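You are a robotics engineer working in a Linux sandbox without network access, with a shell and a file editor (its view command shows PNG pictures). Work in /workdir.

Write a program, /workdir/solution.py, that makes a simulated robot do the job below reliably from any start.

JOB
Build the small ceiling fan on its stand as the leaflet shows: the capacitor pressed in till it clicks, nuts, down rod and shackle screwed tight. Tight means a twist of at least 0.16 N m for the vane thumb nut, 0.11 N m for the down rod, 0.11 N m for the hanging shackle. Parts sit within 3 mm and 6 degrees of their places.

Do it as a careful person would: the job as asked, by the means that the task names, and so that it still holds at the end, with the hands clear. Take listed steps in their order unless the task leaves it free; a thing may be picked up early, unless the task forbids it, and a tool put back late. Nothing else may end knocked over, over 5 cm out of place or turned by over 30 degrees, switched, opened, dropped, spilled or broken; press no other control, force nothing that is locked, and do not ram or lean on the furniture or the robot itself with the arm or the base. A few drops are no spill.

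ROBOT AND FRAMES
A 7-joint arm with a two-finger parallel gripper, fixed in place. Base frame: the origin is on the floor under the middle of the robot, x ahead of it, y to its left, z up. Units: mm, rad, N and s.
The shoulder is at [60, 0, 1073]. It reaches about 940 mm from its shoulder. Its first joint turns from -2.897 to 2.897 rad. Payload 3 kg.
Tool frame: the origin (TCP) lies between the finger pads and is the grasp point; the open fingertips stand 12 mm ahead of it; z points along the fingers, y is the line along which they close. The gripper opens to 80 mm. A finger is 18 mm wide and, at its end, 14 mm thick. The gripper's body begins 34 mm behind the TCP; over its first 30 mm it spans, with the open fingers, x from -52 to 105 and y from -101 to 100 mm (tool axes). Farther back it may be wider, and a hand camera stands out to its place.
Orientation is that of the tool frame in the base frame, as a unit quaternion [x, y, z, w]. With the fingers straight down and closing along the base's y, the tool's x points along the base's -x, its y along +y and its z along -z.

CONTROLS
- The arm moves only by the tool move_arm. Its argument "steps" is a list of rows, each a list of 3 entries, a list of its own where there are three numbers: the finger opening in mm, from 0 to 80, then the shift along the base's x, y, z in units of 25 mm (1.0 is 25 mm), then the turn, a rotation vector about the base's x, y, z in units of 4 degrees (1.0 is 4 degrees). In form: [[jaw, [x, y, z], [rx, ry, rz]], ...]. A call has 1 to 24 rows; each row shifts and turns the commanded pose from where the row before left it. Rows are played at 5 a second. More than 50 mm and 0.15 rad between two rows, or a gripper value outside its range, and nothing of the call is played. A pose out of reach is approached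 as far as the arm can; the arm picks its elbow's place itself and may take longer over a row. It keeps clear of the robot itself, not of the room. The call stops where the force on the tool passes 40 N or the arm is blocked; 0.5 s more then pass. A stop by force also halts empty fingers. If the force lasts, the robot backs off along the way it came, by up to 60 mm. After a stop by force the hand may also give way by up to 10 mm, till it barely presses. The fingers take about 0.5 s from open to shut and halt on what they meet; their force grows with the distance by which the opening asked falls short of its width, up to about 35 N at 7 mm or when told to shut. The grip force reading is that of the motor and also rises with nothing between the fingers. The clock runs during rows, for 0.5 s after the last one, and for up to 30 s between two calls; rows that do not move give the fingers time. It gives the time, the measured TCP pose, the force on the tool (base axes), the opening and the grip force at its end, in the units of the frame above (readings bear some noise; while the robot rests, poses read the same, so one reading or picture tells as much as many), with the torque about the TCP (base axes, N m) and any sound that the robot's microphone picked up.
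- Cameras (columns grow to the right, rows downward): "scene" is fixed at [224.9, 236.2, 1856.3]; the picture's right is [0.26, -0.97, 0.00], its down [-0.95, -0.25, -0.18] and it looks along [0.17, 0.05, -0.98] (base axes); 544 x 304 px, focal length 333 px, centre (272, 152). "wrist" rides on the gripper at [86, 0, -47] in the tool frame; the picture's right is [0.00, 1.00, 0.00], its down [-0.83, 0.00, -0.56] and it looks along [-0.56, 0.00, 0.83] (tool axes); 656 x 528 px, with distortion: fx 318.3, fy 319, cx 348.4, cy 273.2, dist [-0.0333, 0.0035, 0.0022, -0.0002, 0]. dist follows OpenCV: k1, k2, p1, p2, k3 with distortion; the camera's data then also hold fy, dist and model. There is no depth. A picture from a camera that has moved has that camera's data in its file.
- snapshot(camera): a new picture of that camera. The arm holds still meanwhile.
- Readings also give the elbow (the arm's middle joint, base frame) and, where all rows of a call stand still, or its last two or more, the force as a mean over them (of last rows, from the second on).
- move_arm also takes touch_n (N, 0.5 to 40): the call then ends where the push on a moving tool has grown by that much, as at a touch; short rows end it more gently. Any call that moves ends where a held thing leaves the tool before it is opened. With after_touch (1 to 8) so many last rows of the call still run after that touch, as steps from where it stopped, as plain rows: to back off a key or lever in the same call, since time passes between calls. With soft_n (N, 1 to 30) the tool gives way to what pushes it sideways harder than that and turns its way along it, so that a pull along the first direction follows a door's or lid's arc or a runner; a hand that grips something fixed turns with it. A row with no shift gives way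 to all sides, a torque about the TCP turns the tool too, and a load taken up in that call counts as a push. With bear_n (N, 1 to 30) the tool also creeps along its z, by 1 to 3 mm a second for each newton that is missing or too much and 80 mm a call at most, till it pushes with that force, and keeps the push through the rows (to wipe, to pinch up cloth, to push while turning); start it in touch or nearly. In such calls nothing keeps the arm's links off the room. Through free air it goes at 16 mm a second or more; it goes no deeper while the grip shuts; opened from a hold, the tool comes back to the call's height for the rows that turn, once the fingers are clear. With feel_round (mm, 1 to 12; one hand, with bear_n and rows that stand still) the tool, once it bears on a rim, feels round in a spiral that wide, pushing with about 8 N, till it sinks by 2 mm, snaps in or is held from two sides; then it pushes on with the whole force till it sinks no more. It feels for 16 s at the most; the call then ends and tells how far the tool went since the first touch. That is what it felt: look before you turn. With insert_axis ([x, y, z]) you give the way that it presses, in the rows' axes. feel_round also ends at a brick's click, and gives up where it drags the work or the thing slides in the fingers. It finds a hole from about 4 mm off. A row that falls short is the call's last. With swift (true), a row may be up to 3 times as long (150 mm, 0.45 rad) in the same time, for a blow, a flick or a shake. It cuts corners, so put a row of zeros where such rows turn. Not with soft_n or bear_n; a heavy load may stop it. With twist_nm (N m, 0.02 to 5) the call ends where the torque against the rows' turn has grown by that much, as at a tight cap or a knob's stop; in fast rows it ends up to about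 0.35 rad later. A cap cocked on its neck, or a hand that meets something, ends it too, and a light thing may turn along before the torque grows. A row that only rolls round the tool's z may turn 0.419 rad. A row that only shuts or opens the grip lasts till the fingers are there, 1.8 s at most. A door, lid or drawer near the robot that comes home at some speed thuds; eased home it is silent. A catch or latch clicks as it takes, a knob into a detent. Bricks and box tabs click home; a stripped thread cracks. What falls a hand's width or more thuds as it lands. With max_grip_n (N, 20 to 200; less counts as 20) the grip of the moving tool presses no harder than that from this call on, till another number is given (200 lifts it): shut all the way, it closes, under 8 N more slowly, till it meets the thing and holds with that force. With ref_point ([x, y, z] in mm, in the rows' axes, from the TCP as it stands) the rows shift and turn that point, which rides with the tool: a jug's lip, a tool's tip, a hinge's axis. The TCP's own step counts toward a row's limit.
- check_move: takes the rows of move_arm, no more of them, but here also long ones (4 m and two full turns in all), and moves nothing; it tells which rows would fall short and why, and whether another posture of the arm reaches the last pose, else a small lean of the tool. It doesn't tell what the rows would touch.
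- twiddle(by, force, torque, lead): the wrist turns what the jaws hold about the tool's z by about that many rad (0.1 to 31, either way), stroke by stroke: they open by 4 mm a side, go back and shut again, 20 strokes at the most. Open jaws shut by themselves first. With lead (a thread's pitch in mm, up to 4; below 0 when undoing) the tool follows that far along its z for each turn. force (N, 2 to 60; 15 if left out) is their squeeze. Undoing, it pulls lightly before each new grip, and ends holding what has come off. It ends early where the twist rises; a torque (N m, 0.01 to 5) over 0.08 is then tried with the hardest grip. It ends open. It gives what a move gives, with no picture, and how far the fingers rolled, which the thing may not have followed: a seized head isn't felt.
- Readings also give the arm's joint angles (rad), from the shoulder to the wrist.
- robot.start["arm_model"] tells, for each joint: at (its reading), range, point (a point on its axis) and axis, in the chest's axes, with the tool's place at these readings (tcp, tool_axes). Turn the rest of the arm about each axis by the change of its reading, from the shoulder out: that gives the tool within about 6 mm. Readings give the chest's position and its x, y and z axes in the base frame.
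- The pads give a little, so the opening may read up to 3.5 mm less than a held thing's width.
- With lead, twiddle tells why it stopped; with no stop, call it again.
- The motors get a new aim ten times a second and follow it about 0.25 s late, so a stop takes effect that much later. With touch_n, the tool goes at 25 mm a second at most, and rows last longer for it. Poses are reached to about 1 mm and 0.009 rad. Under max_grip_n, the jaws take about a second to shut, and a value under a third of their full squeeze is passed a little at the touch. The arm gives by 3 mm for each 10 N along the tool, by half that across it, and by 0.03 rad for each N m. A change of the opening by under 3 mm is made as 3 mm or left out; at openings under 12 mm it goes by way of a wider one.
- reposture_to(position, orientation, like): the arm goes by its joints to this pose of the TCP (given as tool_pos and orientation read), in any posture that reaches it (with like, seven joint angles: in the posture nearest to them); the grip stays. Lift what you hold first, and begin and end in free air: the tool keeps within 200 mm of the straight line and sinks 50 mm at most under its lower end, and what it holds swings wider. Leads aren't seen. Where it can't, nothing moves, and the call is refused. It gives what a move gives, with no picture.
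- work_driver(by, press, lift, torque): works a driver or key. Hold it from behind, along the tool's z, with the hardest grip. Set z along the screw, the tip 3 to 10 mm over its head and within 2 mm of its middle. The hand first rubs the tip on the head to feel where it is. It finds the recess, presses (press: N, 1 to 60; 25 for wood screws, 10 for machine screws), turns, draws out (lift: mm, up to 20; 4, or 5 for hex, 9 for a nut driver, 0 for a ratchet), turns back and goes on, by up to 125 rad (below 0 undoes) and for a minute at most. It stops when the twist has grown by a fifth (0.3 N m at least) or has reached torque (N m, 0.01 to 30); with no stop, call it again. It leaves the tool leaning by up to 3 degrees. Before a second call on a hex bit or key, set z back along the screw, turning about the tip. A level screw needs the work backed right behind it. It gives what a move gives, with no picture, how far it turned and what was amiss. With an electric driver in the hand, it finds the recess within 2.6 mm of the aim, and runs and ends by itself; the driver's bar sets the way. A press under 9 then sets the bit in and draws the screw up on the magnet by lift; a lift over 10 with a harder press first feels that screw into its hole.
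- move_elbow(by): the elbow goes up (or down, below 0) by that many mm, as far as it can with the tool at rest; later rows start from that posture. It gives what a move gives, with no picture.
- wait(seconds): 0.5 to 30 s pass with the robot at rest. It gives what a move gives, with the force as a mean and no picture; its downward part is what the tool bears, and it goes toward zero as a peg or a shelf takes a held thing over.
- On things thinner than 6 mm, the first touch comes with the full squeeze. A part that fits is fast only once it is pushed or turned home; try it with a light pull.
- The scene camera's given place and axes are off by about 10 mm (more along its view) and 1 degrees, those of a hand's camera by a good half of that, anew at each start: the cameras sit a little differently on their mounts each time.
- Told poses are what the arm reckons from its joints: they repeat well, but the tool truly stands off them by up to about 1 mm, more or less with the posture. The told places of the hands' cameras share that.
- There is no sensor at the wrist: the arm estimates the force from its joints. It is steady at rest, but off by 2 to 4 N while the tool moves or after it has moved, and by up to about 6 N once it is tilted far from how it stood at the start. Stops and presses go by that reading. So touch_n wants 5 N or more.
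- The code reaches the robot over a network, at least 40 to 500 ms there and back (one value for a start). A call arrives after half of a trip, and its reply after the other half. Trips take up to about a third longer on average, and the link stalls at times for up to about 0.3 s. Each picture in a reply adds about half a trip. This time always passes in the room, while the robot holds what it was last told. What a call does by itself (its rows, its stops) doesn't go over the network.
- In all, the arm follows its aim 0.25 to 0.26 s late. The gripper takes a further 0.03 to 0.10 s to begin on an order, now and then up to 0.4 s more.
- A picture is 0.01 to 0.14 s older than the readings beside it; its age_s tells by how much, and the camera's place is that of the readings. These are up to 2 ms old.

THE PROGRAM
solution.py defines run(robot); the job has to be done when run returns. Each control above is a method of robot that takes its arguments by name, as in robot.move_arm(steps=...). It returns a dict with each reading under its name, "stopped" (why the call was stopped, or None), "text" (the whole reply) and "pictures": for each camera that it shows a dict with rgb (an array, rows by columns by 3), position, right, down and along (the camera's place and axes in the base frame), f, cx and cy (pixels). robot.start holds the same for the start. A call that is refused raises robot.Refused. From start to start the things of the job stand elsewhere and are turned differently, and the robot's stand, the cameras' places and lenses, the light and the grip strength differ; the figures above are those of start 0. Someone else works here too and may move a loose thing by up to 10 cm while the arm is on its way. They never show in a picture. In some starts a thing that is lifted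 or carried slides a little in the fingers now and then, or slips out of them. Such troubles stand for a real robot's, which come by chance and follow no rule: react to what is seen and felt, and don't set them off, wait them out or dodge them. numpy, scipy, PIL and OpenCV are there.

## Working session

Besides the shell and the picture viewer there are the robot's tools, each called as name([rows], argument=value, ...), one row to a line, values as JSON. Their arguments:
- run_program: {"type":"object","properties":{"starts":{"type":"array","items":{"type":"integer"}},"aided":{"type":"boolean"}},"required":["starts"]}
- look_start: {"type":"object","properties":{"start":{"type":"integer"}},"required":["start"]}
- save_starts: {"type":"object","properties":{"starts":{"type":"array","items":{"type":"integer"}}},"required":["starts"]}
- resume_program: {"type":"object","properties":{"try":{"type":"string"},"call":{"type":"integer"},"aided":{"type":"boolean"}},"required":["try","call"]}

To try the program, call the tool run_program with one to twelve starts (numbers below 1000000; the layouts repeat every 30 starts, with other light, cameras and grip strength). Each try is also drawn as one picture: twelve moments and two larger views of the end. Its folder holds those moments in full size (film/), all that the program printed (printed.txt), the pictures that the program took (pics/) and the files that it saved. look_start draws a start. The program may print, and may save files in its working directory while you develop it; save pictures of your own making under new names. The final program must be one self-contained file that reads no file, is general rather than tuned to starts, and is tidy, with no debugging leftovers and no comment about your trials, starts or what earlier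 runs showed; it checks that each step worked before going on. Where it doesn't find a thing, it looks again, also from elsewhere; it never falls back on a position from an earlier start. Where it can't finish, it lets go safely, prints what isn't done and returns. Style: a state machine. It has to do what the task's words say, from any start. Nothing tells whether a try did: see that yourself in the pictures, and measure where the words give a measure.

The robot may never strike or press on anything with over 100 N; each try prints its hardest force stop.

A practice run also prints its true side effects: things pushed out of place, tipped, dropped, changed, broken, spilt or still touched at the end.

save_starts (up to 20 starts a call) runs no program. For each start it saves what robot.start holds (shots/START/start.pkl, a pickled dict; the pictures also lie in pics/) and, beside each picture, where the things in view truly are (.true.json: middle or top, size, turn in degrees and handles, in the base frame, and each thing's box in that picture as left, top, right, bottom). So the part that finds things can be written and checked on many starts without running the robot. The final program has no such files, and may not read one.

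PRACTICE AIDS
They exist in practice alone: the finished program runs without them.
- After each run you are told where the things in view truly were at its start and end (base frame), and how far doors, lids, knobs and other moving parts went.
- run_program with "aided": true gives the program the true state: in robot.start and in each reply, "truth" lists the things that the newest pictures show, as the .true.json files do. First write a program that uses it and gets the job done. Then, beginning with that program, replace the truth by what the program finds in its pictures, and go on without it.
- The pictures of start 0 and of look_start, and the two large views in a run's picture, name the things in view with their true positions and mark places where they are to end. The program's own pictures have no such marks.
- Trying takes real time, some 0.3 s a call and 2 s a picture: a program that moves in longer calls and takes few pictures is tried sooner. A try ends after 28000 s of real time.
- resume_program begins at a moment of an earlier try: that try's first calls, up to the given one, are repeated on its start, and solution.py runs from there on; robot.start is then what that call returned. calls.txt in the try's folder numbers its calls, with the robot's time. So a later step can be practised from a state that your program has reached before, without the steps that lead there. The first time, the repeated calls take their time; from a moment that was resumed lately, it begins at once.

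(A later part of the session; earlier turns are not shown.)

run_program(starts=[0,12,28,5,9,16], aided=true)

```text
start 0: the program ran to its end; ended at 1522 s after 563 calls; force stops 0; side effects: none; picture: runs/027_start0/film.png
truly, at the start (base frame, mm): fan motor middle [448.0, 420.0, 785.0], turned -45.0 degrees; fan vane middle [110.0, 645.0, 766.0], turned 45.0 degrees; fan vane middle [170.0, 585.0, 766.0], turned 45.0 degrees; fan vane middle [230.0, 524.0, 766.0], turned 45.0 degrees; motor canopy middle [688.0, 211.0, 782.0], turned -137.0 degrees; rod sleeve middle [453.0, 109.0, 763.0], turned -55.0 degrees; ceiling canopy middle [583.0, -10.0, 772.0], turned 120.0 degrees; vane thumb nut middle [622.0, 105.0, 755.0], turned 60.0 degrees; vane thumb nut middle [508.0, 176.0, 755.0], turned -45.0 degrees; vane thumb nut middle [631.0, 289.0, 751.0], turned -168.0 degrees; capacitor middle [486.0, 80.0, 758.0], turned 50.0 degrees; down rod middle [724.0, 130.0, 832.0], turned -45.0 degrees; hanging shackle middle [756.0, 95.0, 759.0], turned -23.0 degrees
truly, at the end (base frame, mm): fan motor middle [448.0, 420.0, 785.0], turned -45.0 degrees; fan vane middle [366.0, 337.0, 818.0], turned -135.0 degrees; fan vane middle [622.0, 405.0, 818.0], turned -15.0 degrees; fan vane middle [266.0, 520.0, 749.0], turned 17.0 degrees; motor canopy middle [688.0, 211.0, 782.0], turned -137.0 degrees; rod sleeve middle [452.0, 109.0, 763.0], turned -55.0 degrees; ceiling canopy middle [583.0, -10.0, 772.0], turned 120.0 degrees; vane thumb nut middle [621.0, 105.0, 755.0], turned 60.0 degrees; vane thumb nut middle [508.0, 176.0, 755.0], turned -45.0 degrees; vane thumb nut middle [511.0, 300.0, 747.0], turned 30.0 degrees; capacitor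 middle [486.0, 80.0, 758.0], turned 50.0 degrees; down rod middle [724.0, 130.0, 832.0], turned -45.0 degrees; hanging shackle middle [756.0, 95.0, 759.0], turned -23.0 degrees
END setbacks 13 calls 563 cpu 325 MB 409 done 2

start 12: the program ran to its end; ended at 1185 s after 328 calls; force stops 0; side effects: none; picture: runs/027_start12/film.png
truly, at the start (base frame, mm): fan motor middle [483.0, 384.0, 785.0], turned -45.0 degrees; fan vane middle [122.0, 610.0, 766.0], turned 45.0 degrees; fan vane middle [181.0, 550.0, 766.0], turned 45.0 degrees; fan vane middle [241.0, 489.0, 766.0], turned 45.0 degrees; motor canopy middle [701.0, 161.0, 782.0], turned 90.0 degrees; rod sleeve middle [587.0, 71.0, 763.0], turned -22.0 degrees; ceiling canopy middle [639.0, -4.0, 772.0], turned -45.0 degrees; vane thumb nut middle [494.0, 136.0, 751.0], turned 142.0 degrees; vane thumb nut middle [475.0, 73.0, 751.0], turned -88.0 degrees; vane thumb nut middle [612.0, 223.0, 755.0], turned 20.0 degrees; capacitor middle [519.0, 59.0, 758.0], turned 77.0 degrees; down rod middle [759.0, 95.0, 832.0], turned -45.0 degrees; hanging shackle middle [823.0, 95.0, 758.0], turned 176.0 degrees; parts board middle [639.0, 95.0, 750.0], turned -45.0 degrees
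truly, at the end (base frame, mm): fan motor middle [483.0, 384.0, 785.0], turned -45.0 degrees; fan vane middle [469.0, 557.0, 818.0], turned 105.0 degrees; fan vane middle [401.0, 302.0, 818.0], turned -134.0 degrees; fan vane middle [656.0, 370.0, 818.0], turned -15.0 degrees; motor canopy middle [701.0, 161.0, 782.0], turned 91.0 degrees; rod sleeve middle [587.0, 71.0, 763.0], turned -22.0 degrees; ceiling canopy middle [639.0, -4.0, 772.0], turned -45.0 degrees; vane thumb nut middle [455.0, 356.0, 825.0], turned 133.0 degrees; vane thumb nut middle [489.0, 483.0, 825.0], turned -19.0 degrees; vane thumb nut middle [582.0, 390.0, 825.0], turned -6.0 degrees; capacitor middle [519.0, 59.0, 758.0], turned 77.0 degrees; down rod middle [759.0, 95.0, 832.0], turned -45.0 degrees; hanging shackle middle [823.0, 95.0, 758.0], turned 176.0 degrees
truly, parts that move: cream welcome box right inner wall turns from 90 (shut) to 0 (open) degrees: 0 at the start, 0 to 0 on the way, 0 at the end; cream welcome box right wall top turns from 90 (shut) to 0 (open) degrees: 0 at the start, 0 to 0 on the way, 0 at the end
END setbacks 1 calls 328 cpu 90 MB 375 done 6

start 28: the program ran to its end; ended at 1524 s after 569 calls; force stops 0; side effects: none; picture: runs/027_start28/film.png
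truly, at the start (base frame, mm): fan motor middle [615.0, 512.0, 785.0], turned -43.0 degrees; fan vane middle [276.0, 750.0, 766.0], turned 42.0 degrees; fan vane middle [333.0, 687.0, 766.0], turned 42.0 degrees; fan vane middle [390.0, 624.0, 766.0], turned 42.0 degrees; motor canopy middle [800.0, 261.0, 782.0], turned 56.0 degrees; rod sleeve middle [719.0, 189.0, 763.0], turned 156.0 degrees; ceiling canopy middle [754.0, 56.0, 772.0], turned 96.0 degrees; vane thumb nut middle [588.0, 169.0, 749.0], turned 126.0 degrees; vane thumb nut middle [676.0, 240.0, 755.0], turned 151.0 degrees; vane thumb nut middle [742.0, 336.0, 755.0], turned 34.0 degrees; capacitor middle [637.0, 180.0, 758.0], turned 113.0 degrees; down rod middle [866.0, 201.0, 832.0], turned -45.0 degrees; hanging shackle middle [838.0, 124.0, 761.0], turned -162.0 degrees; parts board middle [745.0, 201.0, 750.0], turned -45.0 degrees
truly, at the end (base frame, mm): fan motor middle [576.0, 494.0, 785.0], turned -43.0 degrees; fan vane middle [276.0, 750.0, 766.0], turned 42.0 degrees; fan vane middle [333.0, 687.0, 766.0], turned 42.0 degrees; fan vane middle [748.0, 403.0, 747.0], turned 11.0 degrees; motor canopy middle [800.0, 261.0, 782.0], turned 56.0 degrees; rod sleeve middle [719.0, 189.0, 763.0], turned 156.0 degrees; ceiling canopy middle [754.0, 56.0, 772.0], turned 96.0 degrees; vane thumb nut middle [588.0, 169.0, 749.0], turned 126.0 degrees; vane thumb nut middle [676.0, 240.0, 755.0], turned 151.0 degrees; vane thumb nut middle [742.0, 336.0, 755.0], turned 34.0 degrees; capacitor middle [636.0, 182.0, 758.0], turned 141.0 degrees; down rod middle [866.0, 201.0, 832.0], turned -45.0 degrees; hanging shackle middle [838.0, 124.0, 761.0], turned -162.0 degrees
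END setbacks 32 calls 569 cpu 210 MB 369 done 0

start 5: the program ran to its end; ended at 1650 s after 507 calls; force stops 0; side effects: none; picture: runs/027_start5/film.png
truly, at the start (base frame, mm): fan motor middle [583.0, 488.0, 785.0], turned -45.0 degrees; fan vane middle [244.0, 711.0, 766.0], turned 44.0 degrees; fan vane middle [303.0, 649.0, 766.0], turned 44.0 degrees; fan vane middle [362.0, 588.0, 766.0], turned 44.0 degrees; motor canopy middle [837.0, 308.0, 781.0], turned -1.0 degrees; rod sleeve middle [729.0, 202.0, 763.0], turned -173.0 degrees; ceiling canopy middle [736.0, 58.0, 772.0], turned -87.0 degrees; vane thumb nut middle [679.0, 174.0, 755.0], turned -165.0 degrees; vane thumb nut middle [697.0, 243.0, 755.0], turned 113.0 degrees; vane thumb nut middle [722.0, 283.0, 755.0], turned -54.0 degrees; capacitor middle [826.0, 101.0, 758.0], turned 39.0 degrees; down rod middle [880.0, 169.0, 832.0], turned -54.0 degrees; hanging shackle middle [810.0, 146.0, 761.0], turned -154.0 degrees; parts board middle [301.0, 647.0, 750.0], turned -46.0 degrees
truly, at the end (base frame, mm): fan motor middle [558.0, 486.0, 785.0], turned -47.0 degrees; fan vane middle [549.0, 659.0, 818.0], turned 104.0 degrees; fan vane middle [474.0, 403.0, 818.0], turned -135.0 degrees; fan vane middle [731.0, 466.0, 818.0], turned -17.0 degrees; motor canopy middle [837.0, 308.0, 781.0], turned -1.0 degrees; rod sleeve middle [729.0, 202.0, 763.0], turned -173.0 degrees; ceiling canopy middle [736.0, 58.0, 772.0], turned -87.0 degrees; vane thumb nut middle [567.0, 584.0, 825.0], turned -33.0 degrees; vane thumb nut middle [529.0, 458.0, 825.0], turned -78.0 degrees; vane thumb nut middle [657.0, 489.0, 825.0], turned -57.0 degrees; capacitor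 middle [826.0, 101.0, 758.0], turned 39.0 degrees; down rod middle [880.0, 169.0, 832.0], turned -54.0 degrees; hanging shackle middle [810.0, 146.0, 761.0], turned -154.0 degrees
END setbacks 6 calls 507 cpu 142 MB 387 done 6

start 9: the program ran to its end; ended at 1564 s after 482 calls; force stops 0; side effects: none; picture: runs/027_start9/film.png
truly, at the start (base frame, mm): fan motor middle [560.0, 539.0, 785.0], turned -46.0 degrees; fan vane middle [190.0, 750.0, 766.0], turned 46.0 degrees; fan vane middle [252.0, 691.0, 766.0], turned 46.0 degrees; fan vane middle [313.0, 632.0, 766.0], turned 46.0 degrees; motor canopy middle [771.0, 285.0, 782.0], turned -59.0 degrees; rod sleeve middle [682.0, 205.0, 763.0], turned 136.0 degrees; ceiling canopy middle [724.0, 100.0, 772.0], turned -137.0 degrees; vane thumb nut middle [549.0, 265.0, 749.0], turned 121.0 degrees; vane thumb nut middle [566.0, 201.0, 751.0], turned 156.0 degrees; vane thumb nut middle [692.0, 363.0, 755.0], turned -16.0 degrees; capacitor middle [622.0, 213.0, 758.0], turned 174.0 degrees; down rod middle [834.0, 231.0, 832.0], turned -47.0 degrees; hanging shackle middle [879.0, 209.0, 759.0], turned -147.0 degrees
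truly, at the end (base frame, mm): fan motor middle [535.0, 513.0, 785.0], turned -46.0 degrees; fan vane middle [524.0, 686.0, 818.0], turned 104.0 degrees; fan vane middle [451.0, 432.0, 818.0], turned -136.0 degrees; fan vane middle [708.0, 496.0, 818.0], turned -16.0 degrees; motor canopy middle [771.0, 285.0, 782.0], turned -59.0 degrees; rod sleeve middle [683.0, 205.0, 763.0], turned 136.0 degrees; ceiling canopy middle [724.0, 100.0, 772.0], turned -137.0 degrees; vane thumb nut middle [506.0, 485.0, 825.0], turned 70.0 degrees; vane thumb nut middle [611.0, 273.0, 755.0], turned -169.0 degrees; vane thumb nut middle [634.0, 517.0, 825.0], turned -11.0 degrees; capacitor middle [620.0, 213.0, 758.0], turned 174.0 degrees; down rod middle [834.0, 231.0, 832.0], turned -47.0 degrees; hanging shackle middle [879.0, 209.0, 759.0], turned -147.0 degrees
END setbacks 10 calls 482 cpu 125 MB 398 done 5

start 16: the program ran to its end; ended at 1533 s after 593 calls; force stops 0; side effects: none; picture: runs/027_start16/film.png
truly, at the start (base frame, mm): fan motor middle [598.0, 499.0, 785.0], turned -44.0 degrees; fan vane middle [251.0, 736.0, 766.0], turned 47.0 degrees; fan vane middle [313.0, 679.0, 766.0], turned 47.0 degrees; fan vane middle [376.0, 621.0, 766.0], turned 47.0 degrees; motor canopy middle [811.0, 316.0, 780.0], turned -178.0 degrees; rod sleeve middle [689.0, 198.0, 763.0], turned -46.0 degrees; ceiling canopy middle [733.0, 94.0, 772.0], turned -46.0 degrees; vane thumb nut middle [660.0, 147.0, 755.0], turned 10.0 degrees; vane thumb nut middle [640.0, 241.0, 755.0], turned -46.0 degrees; vane thumb nut middle [665.0, 270.0, 755.0], turned -136.0 degrees; capacitor middle [727.0, 273.0, 758.0], turned 85.0 degrees; down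 rod middle [855.0, 191.0, 832.0], turned -46.0 degrees; hanging shackle middle [760.0, 194.0, 761.0], turned -80.0 degrees
truly, at the end (base frame, mm): fan motor middle [572.0, 478.0, 785.0], turned -48.0 degrees; fan vane middle [502.0, 668.0, 746.0], turned 83.0 degrees; fan vane middle [485.0, 400.0, 818.0], turned -138.0 degrees; fan vane middle [744.0, 455.0, 818.0], turned -18.0 degrees; motor canopy middle [811.0, 316.0, 780.0], turned -178.0 degrees; rod sleeve middle [689.0, 198.0, 763.0], turned -46.0 degrees; ceiling canopy middle [733.0, 94.0, 772.0], turned -46.0 degrees; vane thumb nut middle [660.0, 147.0, 755.0], turned 10.0 degrees; vane thumb nut middle [640.0, 241.0, 755.0], turned -46.0 degrees; vane thumb nut middle [665.0, 270.0, 755.0], turned -136.0 degrees; capacitor middle [727.0, 273.0, 758.0], turned 85.0 degrees; down rod middle [855.0, 191.0, 832.0], turned -46.0 degrees; hanging shackle middle [760.0, 194.0, 761.0], turned -80.0 degrees
END setbacks 27 calls 593 cpu 190 MB 394 done 2
```

```bash
cd /workdir/runs; for s in 0 28 16; do echo "== $s"; grep -v "^    " 027_start$s/log.txt | grep -v "RECOVER\|REGAIN\|INSPECT\|not done\|slipped out" | cut -c1-110 | uniq -c | cut -c6- | head -75; done
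```

```text
== 0
 1 0 t=0 cpu=0 FIND_FAN 
 1 24 t=59 cpu=8 SURVEY 
 1 54 t=167 cpu=46 TAKE vane [229. 525. 766.] t0 H0 lean 8/8 cost 1.5 seat 2 let 0
 1 63 t=189 cpu=47 FIT vane [229. 525. 766.] t0
 1    INJECT vane at 0.07 [229. 524. 786.]
 1 75 t=215 cpu=47 SEEK 
 1 97 t=288 cpu=70 TAKE vane [230. 525. 766.] t0 H1 lean 20/20 cost 4.2 seat 2 let 0
 1 106 t=305 cpu=71 FIT vane [230. 525. 766.] t0
 1    INJECT vane at 0.17 [276. 523. 809.]
 1 118 t=331 cpu=71 SEEK 
 1 133 t=383 cpu=94 TAKE thumb nut [631. 289. 751.] t51 H2 lean 12/45 cost 14.4 seat None let 0
 1 142 t=404 cpu=94 SET_ASIDE thumb nut [631. 289. 751.] t51
 1    INJECT thumb nut at 0.50 [539. 331. 832.]
 1 156 t=435 cpu=95 SEEK 
 1 178 t=498 cpu=110 TAKE vane [285. 523. 754.] t0 H0 lean 8/8 cost 1.5 seat 2 let 0
 1 187 t=515 cpu=110 FIT vane [285. 523. 754.] t0
 1    INJECT vane at 0.26 [329. 518. 833.]
 1 199 t=541 cpu=111 SEEK 
 1 221 t=610 cpu=129 TAKE vane [330. 519. 753.] t7 H1 lean 7/0 cost 6.1 seat 2 let 0
 1 230 t=626 cpu=129 FIT vane [330. 518. 753.] t7
 1    INJECT vane at 0.75 [555. 429. 855.]
 1 243 t=655 cpu=130 SEEK 
 1    INJECT flip
 1 265 t=718 cpu=146 TAKE vane [576. 444. 808.] t153 H4 lean 9/70 cost 12.7 seat None let 0
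 1 274 t=735 cpu=146 SET_ASIDE vane [577. 444. 808.] t153
 1 290 t=781 cpu=147 SEEK 
 1 314 t=854 cpu=169 TAKE vane [273. 493. 748.] t177 H4 lean 16/4 cost 34.0 seat None let 0
 1 !! the fingers did not get hold of the vane
 1 327 t=881 cpu=172 SEEK 
 1    UNKNOWN fan vane [108.0, 652.0, 766.0] 0
 1 349 t=950 cpu=196 TAKE vane [270. 502. 748.] t177 H4 lean 16/4 cost 34.0 seat None let 0
 1 !! the fingers did not get hold of the vane
 1 362 t=977 cpu=199 SEEK 
 1 396 t=1075 cpu=224 TAKE vane [268. 512. 748.] t177 H4 lean 15/4 cost 36.0 seat None let 0
 1 !! the fingers did not get hold of the vane
 1 408 t=1100 cpu=227 SEEK 
 1    UNKNOWN fan vane [103.0, 670.0, 766.0] 0
 1 436 t=1185 cpu=251 SEEK 
 1 451 t=1241 cpu=275 TAKE vane [162. 610. 766.] t0 H0 lean 12/12 cost 0.9 seat 2 let 0
 1 460 t=1258 cpu=275 FIT vane [162. 610. 766.] t0
 1 471 t=1277 cpu=276 CHECK vane [622. 406. 818.] t0
 1 484 t=1309 cpu=285 TAKE vane [103. 671. 766.] t0 H0 lean 4/4 cost 2.5 seat 0 let 0
 1 493 t=1328 cpu=285 FIT vane [103. 671. 766.] t0
 1 505 t=1352 cpu=285 CHECK vane [365. 337. 819.] t3
 1 518 t=1390 cpu=296 TAKE vane [266. 520. 749.] t176 H4 lean 18/8 cost 31.3 seat None let 0
 1 !! the fingers did not get hold of the vane
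 1 531 t=1427 cpu=305 TAKE vane [266. 520. 748.] t177 H4 lean 17/0 cost 32.4 seat None let 0
 1 !! the fingers did not get hold of the vane
 1 544 t=1464 cpu=315 TAKE vane [266. 520. 748.] t177 H4 lean 17/4 cost 33.0 seat None let 0
 1 !! the fingers did not get hold of the vane
 1 556 t=1500 cpu=324 TAKE vane [266. 520. 748.] t177 H4 lean 17/0 cost 33.4 seat None let 0
 1 !! the fingers did not get hold of the vane
 1 562 t=1517 cpu=324 LEAVE 
 1 END setbacks 13 calls 563 cpu 325 MB 409 done 2
== 28
 1 0 t=0 cpu=0 FIND_FAN 
 1 23 t=56 cpu=8 SURVEY 
 1 37 t=117 cpu=30 DRAW_STAND 
 1 !! the stand did not come along
 1 52 t=157 cpu=32 DRAW_STAND 
 1 74 t=211 cpu=42 TAKE vane [389. 624. 766.] t0 H0 lean 8/8 cost 4.4 seat 2 let 0
 1 83 t=234 cpu=42 FIT vane [390. 624. 766.] t0
 1    INJECT vane at 0.98 [753. 456. 854.]
 1 96 t=268 cpu=43 SEEK 
 2 !! no vane can be taken
 1 133 t=378 cpu=81 DRAW_STAND 
 1 148 t=427 cpu=85 DRAW_STAND 
 1 !! the stand did not come along
 1 163 t=467 cpu=90 DRAW_STAND 
 1 !! the stand did not come along
 1 178 t=507 cpu=94 DRAW_STAND 
 1 !! the stand did not come along
 1 193 t=546 cpu=99 DRAW_STAND 
 1 !! the stand did not come along
 1 208 t=586 cpu=104 DRAW_STAND 
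 1 !! the stand did not come along
 1 223 t=625 cpu=108 DRAW_STAND 
 1 !! the stand did not come along
 1 238 t=666 cpu=112 DRAW_STAND 
 1 !! the stand did not come along
 1 253 t=705 cpu=117 DRAW_STAND 
 1 !! the stand did not come along
 1 268 t=744 cpu=121 DRAW_STAND 
 1 !! the stand did not come along
 1 283 t=782 cpu=125 DRAW_STAND 
 1 !! the stand did not come along
 1 298 t=820 cpu=130 DRAW_STAND 
 1 !! the stand did not come along
 1 313 t=859 cpu=134 DRAW_STAND 
 1 !! the stand did not come along
 1 328 t=897 cpu=139 DRAW_STAND 
 1 !! the stand did not come along
 1 343 t=936 cpu=143 DRAW_STAND 
 1 !! the stand did not come along
 1 358 t=974 cpu=148 DRAW_STAND 
 1 !! the stand did not come along
 1 373 t=1012 cpu=153 DRAW_STAND 
 1 !! the stand did not come along
 1 388 t=1051 cpu=157 DRAW_STAND 
 1 !! the stand did not come along
 1 403 t=1090 cpu=162 DRAW_STAND 
 1 !! the stand did not come along
 1 418 t=1128 cpu=166 DRAW_STAND 
 1 !! the stand did not come along
 1 433 t=1167 cpu=171 DRAW_STAND 
 1 !! the stand did not come along
 1 448 t=1206 cpu=176 DRAW_STAND 
 1 !! the stand did not come along
 1 463 t=1245 cpu=181 DRAW_STAND 
 1 !! the stand did not come along
 1 478 t=1284 cpu=186 DRAW_STAND 
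 1 !! the stand did not come along
 1 493 t=1323 cpu=191 DRAW_STAND 
 1 !! the stand did not come along
 1 508 t=1362 cpu=195 DRAW_STAND 
 1 !! the stand did not come along
 1 523 t=1400 cpu=200 DRAW_STAND 
 1 !! the stand did not come along
 1 538 t=1439 cpu=204 DRAW_STAND 
 1 !! the stand did not come along
 1 553 t=1478 cpu=209 DRAW_STAND 
 1 !! the stand did not come along
 1 568 t=1518 cpu=210 LEAVE 
 1 END setbacks 32 calls 569 cpu 210 MB 369 done 0
== 16
 1 0 t=0 cpu=0 FIND_FAN 
 1 27 t=67 cpu=8 SURVEY 
 1 42 t=132 cpu=32 DRAW_STAND 
 1 64 t=190 cpu=37 TAKE vane [376. 621. 766.] t0 H0 lean 4/4 cost 2.8 seat 2 let 0
 1 73 t=206 cpu=37 FIT vane [376. 621. 766.] t0
 1    INJECT vane at 0.04 [377. 620. 785.]
 1 85 t=237 cpu=38 SEEK 
 1 107 t=308 cpu=61 TAKE vane [377. 620. 766.] t0 H1 lean 0/0 cost 4.8 seat 2 let 0
 1 116 t=324 cpu=61 FIT vane [377. 620. 766.] t0
 1 126 t=340 cpu=61 CHECK vane [737. 464. 818.] t0
 1 139 t=369 cpu=64 TAKE vane [314. 679. 766.] t0 H0 lean 4/4 cost 1.7 seat 0 let 0
 1 148 t=384 cpu=64 FIT vane [314. 678. 766.] t0
 1 160 t=406 cpu=64 CHECK vane [480. 405. 817.] t0
 1 174 t=443 cpu=66 TAKE vane [252. 736. 766.] t0 H0 lean 0/0 cost 2.5 seat 1 let 0
 1 183 t=458 cpu=67 FIT vane [251. 736. 766.] t0
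 1    INJECT vane at 0.40 [367. 732. 814.]
 1 195 t=489 cpu=68 SEEK 
 1 217 t=558 cpu=84 TAKE vane [371. 732. 753.] t0 H1 lean 0/0 cost 4.0 seat 1 let 0
 1 226 t=572 cpu=84 FIT vane [370. 732. 753.] t0
 1    INJECT vane at 0.79 [514. 670. 849.]
 1 238 t=604 cpu=85 SEEK 
 2 !! no vane can be taken
 1 261 t=678 cpu=114 DRAW_STAND 
 1 !! the stand did not come along
 1 276 t=721 cpu=118 DRAW_STAND 
 1 !! the stand did not come along
 1 291 t=759 cpu=121 DRAW_STAND 
 1 !! the stand did not come along
 1 306 t=797 cpu=124 DRAW_STAND 
 1 !! the stand did not come along
 1 321 t=834 cpu=128 DRAW_STAND 
 1 !! the stand did not come along
 1 336 t=873 cpu=131 DRAW_STAND 
 1 !! the stand did not come along
 1 351 t=910 cpu=135 DRAW_STAND 
 1 !! the stand did not come along
 1 366 t=948 cpu=138 DRAW_STAND 
 1 !! the stand did not come along
 1 381 t=986 cpu=142 DRAW_STAND 
 1 !! the stand did not come along
 1 396 t=1024 cpu=146 DRAW_STAND 
 1 !! the stand did not come along
 1 411 t=1062 cpu=149 DRAW_STAND 
 1 !! the stand did not come along
 1 426 t=1101 cpu=153 DRAW_STAND 
 1 !! the stand did not come along
 1 441 t=1139 cpu=156 DRAW_STAND 
 1 !! the stand did not come along
 1 456 t=1177 cpu=160 DRAW_STAND 
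 1 !! the stand did not come along
 1 471 t=1215 cpu=164 DRAW_STAND 
 1 !! the stand did not come along
 1 486 t=1254 cpu=167 DRAW_STAND 
 1 !! the stand did not come along
 1 501 t=1292 cpu=171 DRAW_STAND 
 1 !! the stand did not come along
 1 516 t=1330 cpu=175 DRAW_STAND 
 1 !! the stand did not come along
 1 532 t=1372 cpu=178 DRAW_STAND 
 1 !! the stand did not come along
 1 547 t=1410 cpu=182 DRAW_STAND 
 1 !! the stand did not come along
 1 562 t=1450 cpu=186 DRAW_STAND 
 1 !! the stand did not come along
 1 577 t=1489 cpu=189 DRAW_STAND 
 1 !! the stand did not come along
 1 592 t=1527 cpu=190 LEAVE 
 1 END setbacks 27 calls 593 cpu 190 MB 394 done 2
```

```bash
cd /workdir; ls; ls runs | tail -20; grep -n "DRAW_STAND" runs/027_start*/log.txt | head -40
```

```text
build.py
dev
explib.py
mont.py
pics
runs
shots
solution.py
src
start0
survey.py
survey.txt
view
024_start63
024_start66
025_start41
025_start42
025_start43
025_start44
025_start59
025_start68
026_start45
026_start47
026_start49
026_start50
026_start55
026_start83
027_start0
027_start12
027_start16
027_start28
027_start5
027_start9
runs/027_start16/log.txt:5:42 t=132 cpu=32 DRAW_STAND 
runs/027_start16/log.txt:62:261 t=678 cpu=114 DRAW_STAND 
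runs/027_start16/log.txt:65:276 t=721 cpu=118 DRAW_STAND 
runs/027_start16/log.txt:68:291 t=759 cpu=121 DRAW_STAND 
runs/027_start16/log.txt:71:306 t=797 cpu=124 DRAW_STAND 
runs/027_start16/log.txt:74:321 t=834 cpu=128 DRAW_STAND 
runs/027_start16/log.txt:77:336 t=873 cpu=131 DRAW_STAND 
runs/027_start16/log.txt:80:351 t=910 cpu=135 DRAW_STAND 
runs/027_start16/log.txt:83:366 t=948 cpu=138 DRAW_STAND 
runs/027_start16/log.txt:86:381 t=986 cpu=142 DRAW_STAND 
runs/027_start16/log.txt:89:396 t=1024 cpu=146 DRAW_STAND 
runs/027_start16/log.txt:92:411 t=1062 cpu=149 DRAW_STAND 
runs/027_start16/log.txt:95:426 t=1101 cpu=153 DRAW_STAND 
runs/027_start16/log.txt:98:441 t=1139 cpu=156 DRAW_STAND 
runs/027_start16/log.txt:101:456 t=1177 cpu=160 DRAW_STAND 
runs/027_start16/log.txt:104:471 t=1215 cpu=164 DRAW_STAND 
runs/027_start16/log.txt:107:486 t=1254 cpu=167 DRAW_STAND 
runs/027_start16/log.txt:110:501 t=1292 cpu=171 DRAW_STAND 
runs/027_start16/log.txt:113:516 t=1330 cpu=175 DRAW_STAND 
runs/027_start16/log.txt:117:532 t=1372 cpu=178 DRAW_STAND 
runs/027_start16/log.txt:120:547 t=1410 cpu=182 DRAW_STAND 
runs/027_start16/log.txt:123:562 t=1450 cpu=186 DRAW_STAND 
runs/027_start16/log.txt:126:577 t=1489 cpu=189 DRAW_STAND 
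runs/027_start28/log.txt:3:37 t=117 cpu=30 DRAW_STAND 
runs/027_start28/log.txt:6:52 t=157 cpu=32 DRAW_STAND 
runs/027_start28/log.txt:20:133 t=378 cpu=81 DRAW_STAND 
runs/027_start28/log.txt:22:148 t=427 cpu=85 DRAW_STAND 
runs/027_start28/log.txt:25:163 t=467 cpu=90 DRAW_STAND 
runs/027_start28/log.txt:28:178 t=507 cpu=94 DRAW_STAND 
runs/027_start28/log.txt:31:193 t=546 cpu=99 DRAW_STAND 
runs/027_start28/log.txt:34:208 t=586 cpu=104 DRAW_STAND 
runs/027_start28/log.txt:37:223 t=625 cpu=108 DRAW_STAND 
runs/027_start28/log.txt:40:238 t=666 cpu=112 DRAW_STAND 
runs/027_start28/log.txt:43:253 t=705 cpu=117 DRAW_STAND 
runs/027_start28/log.txt:46:268 t=744 cpu=121 DRAW_STAND 
runs/027_start28/log.txt:49:283 t=782 cpu=125 DRAW_STAND 
runs/027_start28/log.txt:52:298 t=820 cpu=130 DRAW_STAND 
runs/027_start28/log.txt:55:313 t=859 cpu=134 DRAW_STAND 
runs/027_start28/log.txt:58:328 t=897 cpu=139 DRAW_STAND 
runs/027_start28/log.txt:61:343 t=936 cpu=143 DRAW_STAND 
```

```bash
cd /workdir; cat src/90_job.py
```

```text
# ------------------------------------------------------------------- the part in the hand

def seen_grip(kind, grip, picture):
    """The grip as a picture shows it, allowing for a slide between the pads, and the score."""
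    tool, shape = picture.tool, kind.shape

    def fit(frame, along_view, twist):
        middle = place(frame, shape.middle)
        view, closing = unit(tool[:3, 3] - picture.eye), tool[:3, 1]
        axes = np.c_[np.cross(closing, view), closing, view]
        return refine(shape, frame, [picture], spring((1, 1, along_view), (0.002, twist, 0.002), axes, tool[:3, 3] - middle))

    frame, score = fit(tool @ inverse(grip), 0.03, 0.003)
    if score < 0.5 or length((frame @ grip - tool)[:3, 3]) > 2.2:
        slides = grid(np.arange(-12, 13, 1.5), [0.0], np.arange(-6, 19, 1.5))
        frames = tool @ pose(slides, about(Y, np.arange(-30, 31, 3) * DEG)[:, None]) @ inverse(grip)
        rough = match(shape, frames[:, 0, :3, :3], place(frames, shape.middle[None])[..., 0, :], [picture], 1.0)
        fits = [fit(start, 0.5, 0.03) for start in [frame, *frames.reshape(-1, 4, 4)[np.argsort(-rough.ravel())[:5]]]]
        frame, score = max(fits, key=lambda found: found[1])
    return inverse(frame) @ tool, score


# ---------------------------------------------------------------------- the state machine

State = enum.Enum("State", "FIND_FAN SURVEY DRAW_STAND CHOOSE SEEK INSPECT TAKE SET_ASIDE FIT PRESS TIGHTEN CHECK "
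                           "RECOVER REGAIN REVIEW LEAVE END")


class Job:
    """Each state is the method of the same name, which does one step and gives the next state."""

    MOST_SETBACKS, MOST_STEPS = 25, 400
    HOVER = 10.0

    def __init__(self, robot):
        self.arm, self.scene = Arm(robot), Scene()
        self.kinematics, self.lookout = self.arm.kinematics, Lookout(self.arm, self.scene)
        self.move, self.setbacks, self.searches = None, 0, 0
        self.shift, self.shifts_tried = np.zeros(3), []
        self.surveyed, self.unsure = False, False

    def run(self, state=State.FIND_FAN):
        for step in itertools.count():
            if state is State.END:
                return
            if state is not State.LEAVE and (self.setbacks > self.MOST_SETBACKS or step > self.MOST_STEPS):
                state = State.LEAVE
            try:
                state = getattr(self, state.name.lower())()
            except (Trouble, self.arm.robot.Refused) as trouble:
                self.set_back(f"{state.name.lower()}: {trouble}")
                state = State.END if state is State.LEAVE else State.RECOVER

    def set_back(self, what):
        print(what)
        self.setbacks += 1

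    def find_fan(self):
        self.lookout.find_motor()
        self.lookout.measure_motor()
        self.lookout.find_boards()
        return State.SURVEY

    def survey(self):
        """Find the parts. If the motor's threads are out of easy reach, the stand is to come a little nearer."""
        self.lookout.survey_boards()
        self.surveyed, self.shift = True, nearer_place(self.kinematics, self.scene)
        self.scene.drawn = -self.shift
        return State.DRAW_STAND if self.shift.any() else State.CHOOSE

    def draw_stand(self):
        """Draw the stand along the table by the motor's middle stud."""
        arm, scene, heights = self.arm, self.scene, self.scene.heights()
        start, self.move, arm.opening = scene.motor[:3, 3], None, STUD_OPENING
        farther = max(self.shift * 0, self.shift, key=lambda shift: length(start + shift - self.kinematics.shoulder))
        tool = pose(-farther) @ upright_pose(self.kinematics, place(scene.motor, STUD_GRIP) + farther,
                                             scene.shifted(farther).heights(), STUD_OPENING)[0]
        arm.travel(raised(tool, 20), heights)
        if arm.follow([tool], 3.0, touch_n=8):
            arm.grip(0)
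            arm.follow([pose(self.shift) @ arm.tool], 3.0)
            scene.move_motor(pose((arm.position - tool[:3, 3]) * (1, 1, 0)) @ scene.motor)
            arm.grip(STUD_OPENING)
        arm.follow([raised(arm.tool, 30)])
        self.lookout.follow_motor()
        scene.drawn = scene.drawn + scene.motor[:3, 3] - start
        scene.drawn *= length(scene.drawn) > 10
        if length(start + self.shift - scene.motor[:3, 3]) > 10:
            self.set_back("the stand did not come along")
        return State.CHOOSE

    def choose(self):
        """Pick the next move, by the leaflet's order. The stand is drawn away from a part that lies too near it."""
        scene = self.scene
        kind = next((kind for kind in LEAFLET_ORDER if scene.free_seats(kind)), None)
        if kind is None:
            return State.REVIEW
        if scene.missing() and (scene.lost_at or not self.searches):
            return State.SEEK
        freed = scene.drawn.any() and next_move(self.kinematics, scene.shifted(-scene.drawn), kind)
        self.move = None if freed else next_move(self.kinematics, scene, kind)
        if self.move is not None:
            return State.TAKE if self.move.part.inspected else State.INSPECT
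        if scene.drawn.any():
            self.shift = -scene.drawn
            return State.DRAW_STAND
        self.set_back(f"no {kind.name} can be taken")
        doubtful = [part for part in scene.loose() if part.kind is kind and not part.inspected]
        for part in doubtful:
            self.lookout.inspect(part)
        if not doubtful and scene.free_seats(RODS):
            self.shift = freeing_shift(self.kinematics, scene, kind, self.shifts_tried)
            if self.shift is not None:
                self.shifts_tried.append(self.shift)
                return State.DRAW_STAND
        self.setbacks += 4 * (not doubtful)
        return State.SEEK if kind in scene.missing() else State.CHOOSE

    def seek(self):
        """Look for the missing parts: where they were last, then farther and farther afield."""
        scene, motor = self.scene, self.scene.motor[:3, 3]
        self.searches += 1
        afield = place(pose(motor, about(Z, self.searches)), np.vstack([300 * heading(circle(6)), 560 * heading(circle(10))]))
        places = [*scene.lost_at[::-1], motor, *(board[:3, 3] for board in scene.boards), *self.lookout.within_reach(afield)]
        for centre in places:
            self.lookout.survey(np.r_[centre[:2], TABLE], LEAFLET_ORDER)
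            if not scene.missing():
                break
        else:
            scene.mirages = []
        scene.lost_at = []
        return State.CHOOSE

    def inspect(self):
        self.lookout.inspect(self.move.part)
        return State.CHOOSE

    def take(self):
        """Grip the part and lift it. If a last look does not show it, it is first inspected once more."""
        arm, scene, move = self.arm, self.scene, self.move
        part, hold = move.part, move.hold
        part.frame, part.inspected = move.tool @ inverse(move.grip), False
        arm.opening = hold.opening
        arm.travel(raised(backed(hold, move.tool, 15), 25), scene.heights())
        frame, score = scene.glimpse(part, arm.picture())
        shows = score > 0.7 * part.kind.least_score and length((frame @ move.grip - move.tool)[:3, 3]) < 4
        part.doubted = not (shows or part.doubted)
        if part.doubted:
            self.set_back(f"the {part.kind.name} does not show where it was")
            return State.CHOOSE
        part.frame = frame if shows else part.frame
        tool = part.frame @ move.grip
        if arm.follow([backed(hold, tool, 15), tool], 3.0, touch_n=8):
            arm.settle(tool)
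        short = (inverse(tool) @ arm.tool)[:3, 3]
        if length(short) < 3.5:
            arm.grip(0)
            if max(hold.width / 3, 0 if hold.makeshift else hold.width - 4.5) < arm.width < hold.width + 2.5:
                move.grip = move.grip @ pose(short * (1, 0, 1))
                arm.load, arm.least_width = place(inverse(move.grip), part.kind.shape.surface(4.0)), arm.width / 3
                arm.follow([raised(arm.tool, 20)], 8.0)
                return State.SET_ASIDE if move.seat is None else State.FIT
        self.set_back(f"the fingers did not get hold of the {part.kind.name}")
        scene.failed.append(move.tool)
        self.let_go()
        return State.CHOOSE

    def let_go(self):
        """Open the fingers and draw them off the part."""
        arm, move = self.arm, self.move
        if arm.load is not None:
            move.part.frame = arm.tool @ inverse(move.grip)
        arm.grip(move.hold.opening)
        off = backed(move.hold, arm.tool, 15)
        arm.follow([off, raised(off, 15)], 8.0)

    def look_at_load(self):
        """Measure the part in the hand. Gives the picture, and whether the part has slid."""
        arm, move = self.arm, self.move
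        picture = arm.picture()
        grip, score = seen_grip(move.part.kind, move.grip, picture)
        change = inverse(move.grip) @ grip
        if score < 0.3:
            return picture, False
        move.grip, arm.load = grip, place(inverse(grip), move.part.kind.shape.surface(4.0))
        return picture, length(change[:3, 3]) > 2.5 or length(turn_vector(change[:3, :3])) > 4 * DEG

    def replan(self, asides):
        """Choose anew where the held part goes. If nothing else will do, it goes back to where it lay."""
        move = self.move
        planner = Planner(self.kinematics, self.scene, move.part, move.seat)
        moves = (planner.complete(move.hold, move.grip[None], np.zeros(1), move.tool[None], aside, cramped)
                 for aside in asides for cramped in (False, True))
        back = dataclasses.replace(move, goal=move.tool @ inverse(move.grip), seat=None)
        self.move = first_of(moves) or back
        return State.SET_ASIDE if self.move.seat is None else State.FIT

    def set_aside(self):
        arm, move = self.arm, self.move
        arm.travel(raised(move.goal @ move.grip, self.HOVER + 5), self.scene.heights(move.part))
        arm.sink(self.HOVER + 10, 5)
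        if on_its_tip(move.part.kind, move.goal):
            flat, path = laying_down(move.goal, move.grip)
            arm.follow(path, 8.0)
            move.grip = inverse(flat) @ arm.tool
        self.let_go()
        move.part.rests += (move.goal,)
        return State.REGAIN if self.unsure else State.CHOOSE

    def fit(self):
        """Hold the part over its seat, line the two up by a picture of both, and put it on."""
        arm, scene, move = self.arm, self.scene, self.move
        part, kind = move.part, move.part.kind
        seat = scene.seat(kind, move.seat)
        over = raised(move.goal, seat[2, 3] + kind.entry + self.HOVER - move.goal[2, 3])
        for _ in range(3):
            sides = over @ move.grip @ pose([kind.peek * Y, -kind.peek * Y])
            arm.travel(sides[length(sides[:, :3, 3] - self.kinematics.shoulder).argmin()], scene.heights(part))
            picture, slid = self.look_at_load()
            if slid:
                self.set_back(f"the {kind.name} has slid in the fingers")
                return self.replan((False, True))
            aim = self.carrier_shift(picture) @ over @ move.grip
            arm.follow([aim] if kind.peek else [], 10.0)
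            arm.settle(raised(aim, 4 - self.HOVER))
            if self.put_on(seat):
                break
            self.set_back(f"the {kind.name} did not go on")
            arm.follow([over @ move.grip], 5.0)
        else:
            self.unsure = True
            return self.replan((True,))
        if kind.snaps and not part.fast:
            self.set_back("the capacitor went in without a click: it is upside down")
            arm.follow([over @ move.grip], 5.0)
            move.grip, part.lettering = spun(kind.shape, pose(), X, np.pi) @ move.grip, 100.0
            return self.replan((True,))
        self.let_go()
        part.seat = move.seat
        return State.TIGHTEN if kind.thread else State.CHECK

    def carrier_shift(self, picture):
        """How far to the side the rod, or else the motor, shows from where it is reckoned to be."""
        scene, part = self.scene, self.move.part
        carriers = [(MOTOR, scene.motor, NEARLY_THERE)]
        if part.kind.carrier is ROD:
            rod = scene.seat(RODS, 0)
            view = stood(unit(picture.eye - place(rod, 160 * Z)))
            carriers.insert(0, (ROD, rod, spring((1, 1, 0.03), (1e-5,) * 3, view)))
        bodies = [*scene.bodies(part), (part.kind.shape, self.arm.tool @ inverse(self.move.grip))]
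        for shape, frame, stiffness in carriers:
            seen, score = refine(shape, frame, [picture], stiffness, [body for body in bodies if body[0] is not shape])
            if score > 0.3:
                return raised(seen, (frame - seen)[2, 3]) @ inverse(frame)
        raise Trouble("the fan is not where it was")

    def height_over(self, seat):
        return (self.arm.tool @ inverse(self.move.grip) - seat)[2, 3]

    def put_on(self, seat):
        """Lower the held part onto its seat, and feel round where it sticks. Tells whether it went on."""
        arm, move, kind = self.arm, self.move, self.move.part.kind
        if kind.snaps:
            arm.sink(self.height_over(seat) + 9, 24, 1.0)
            move.part.fast = arm.heard("snap")
            if not move.part.fast and self.height_over(seat) > 2:
                arm.feel_round(28)
                move.part.fast = arm.heard("snap")
            return move.part.fast or self.height_over(seat) < 2
        lowest = (move.goal - seat)[2, 3] if kind.slides else kind.rest - 4
        gone_on = kind.entry - 12 if kind.slides else min(kind.rest + 4, (kind.entry + kind.rest) / 2)
        arm.sink(self.height_over(seat) - lowest, 10 if kind.slides else 6, 3.0 if kind.slides else 1.5)
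        if sticks := self.height_over(seat) > gone_on:
            arm.feel_round(8)
        if (sticks or kind.slides) and lowest + 3 < self.height_over(seat) < kind.entry - 2:
            arm.sink(self.height_over(seat) - lowest, 8, 3.0 if kind.slides else 1.5)
        return self.height_over(seat) < gone_on

    def press(self):
        """Push the capacitor home with the shut fingers."""
        arm, part, heights = self.arm, self.move.part, self.scene.heights()
        top = place(part.frame, 36 * Z)
        arm.opening = 0.0
        arm.travel(upright_pose(self.kinematics, top + 20 * Z, heights, 0)[0], heights)
        arm.sink(22, 25, 1.0)
        part.fast = part.fast or arm.heard("snap")
        arm.follow([raised(arm.tool, 20)])
        self.setbacks += 1
        return State.CHECK

    def tighten(self):
        """Screw the part down from straight above until it is tight.

        The twist asked has a margin, which is lessened if the fingers slip before they reach it.
        """
        arm, scene, part = self.arm, self.scene, self.move.part
        kind, thread = part.kind, part.kind.thread
        torque = thread.tight + max(0.12 - 0.025 * part.tightenings, 0.05)
        part.tightenings += 1
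        yaws = circle(24) if kind.round else bearing(part.frame[:3, 0]) + circle(kind.symmetry)
        arm.opening = kind.holds[0].opening
        tool = upright_pose(self.kinematics, part.frame[:3, 3] + thread.height * Z, scene.heights(part), arm.opening, yaws)[0]
        arm.travel(raised(tool, 25), scene.heights())
        if arm.follow([tool], 3.0, touch_n=8):
            arm.settle(tool)
            lowest = scene.seat(kind, part.seat)[2, 3] + thread.height - 3
            for _ in range(4):
                if not part.fast and arm.position[2] > lowest:
                    part.fast = arm.twiddle(thread, torque)
        arm.follow([raised(arm.tool, 25)], 8.0)
        return State.CHECK

    def check(self):
        """See that the part sits in its place; if it does not, go back to the step that it needs."""
        scene, part = self.scene, self.move.part
        kind, frame = part.kind, self.lookout.on_fan(part)
        if frame is None:
            self.set_back(f"the {kind.name} does not show on its seat")
            scene.forget(part)
            return State.REGAIN
        seat = scene.seat(kind, part.seat)
        offset = (inverse(seat) @ frame)[:3, 3]
        on_axis, down = length(offset[:2]) < 2.5, offset[2] < 2
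        if on_axis and down and (part.fast or not (kind.thread or kind.snaps)):
            part.frame, part.done, self.searches = pose(seat[:3, 3], levelled(frame)[:3, :3]), True, 1
            return State.CHOOSE
        self.set_back(f"the {kind.name} is not home")
        part.frame, part.fast = frame, False
        if on_axis and kind.thread and offset[2] < kind.rest + 2.5:
            return State.TIGHTEN
        if on_axis and kind.snaps and not down and offset[2] < kind.entry + 1:
            return State.PRESS
        part.seat = None
        return State.CHOOSE

    def recover(self):
        """After a trouble: get the hand clear, and put down what it holds."""
        arm, scene, move = self.arm, self.scene, self.move
        self.unsure = True
        if move is not None and arm.opening == 0:
            scene.failed.append(move.tool)
        if arm.load is None and arm.opening == 0:
            arm.grip(min(arm.width + 9, 80))
            if move is not None and move.part in scene.loose():
                move.part.frame = arm.tool @ inverse(move.grip)
                if move.seat is not None and length((move.part.frame - move.goal)[:2, 3]) < 10:
                    move.part.seat = move.seat
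                else:
                    scene.forget(move.part)
        arm.follow([raised(arm.tool, 40)], 10.0)
        arm.unwind()
        if arm.load is not None:
            return self.replan((True,))
        return State.REGAIN if self.surveyed else State.FIND_FAN

    def regain(self):
        """After a trouble: see again where the fan and the loose parts are."""
        scene = self.scene
        self.lookout.follow_motor()
        self.unsure = False
        if self.move is not None and self.move.part in scene.parts and self.move.part.seat is not None:
            return State.CHECK
        if not scene.lost_at:
            self.lookout.survey(scene.boards[1][:3, 3], LEAFLET_ORDER)
        return State.CHOOSE

    def review(self):
        """See the finished fan from three sides: all that can be seen has to be in its place still."""
        scene = self.scene
        pictures = self.lookout.look(scene.motor[:3, 3] + 60 * Z, 330, [(110, 40), (180, 40), (-110, 40)], scene.heights())
        for part in scene.parts:
            scores = [scene.glimpse(part, picture)[1] for picture in scene.in_view(part, pictures)]
            part.done &= max(scores, default=1.0) > 0.6 * part.kind.least_score
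        return State.LEAVE

    def leave(self):
        """Put down what is held, take the hand clear, and tell what is not done."""
        arm, scene = self.arm, self.scene
        for kind in LEAFLET_ORDER:
            if wanting := len(kind.seats) - sum(part.done for part in scene.of_kind(kind)):
                print(f"not done: {wanting} x {kind.name}")
        if arm.load is not None:
            self.replan((True,))
            self.set_aside()
        if scene.motor is not None:
            facing = bearing(scene.motor[:3, 3] - self.kinematics.shoulder)
            arm.travel(pose(self.kinematics.shoulder + 400 * heading(facing) + 50 * Z, pointing_down(facing)),
                       scene.heights(wary=True))
        return State.END


def run(robot):
    Job(robot).run()
```

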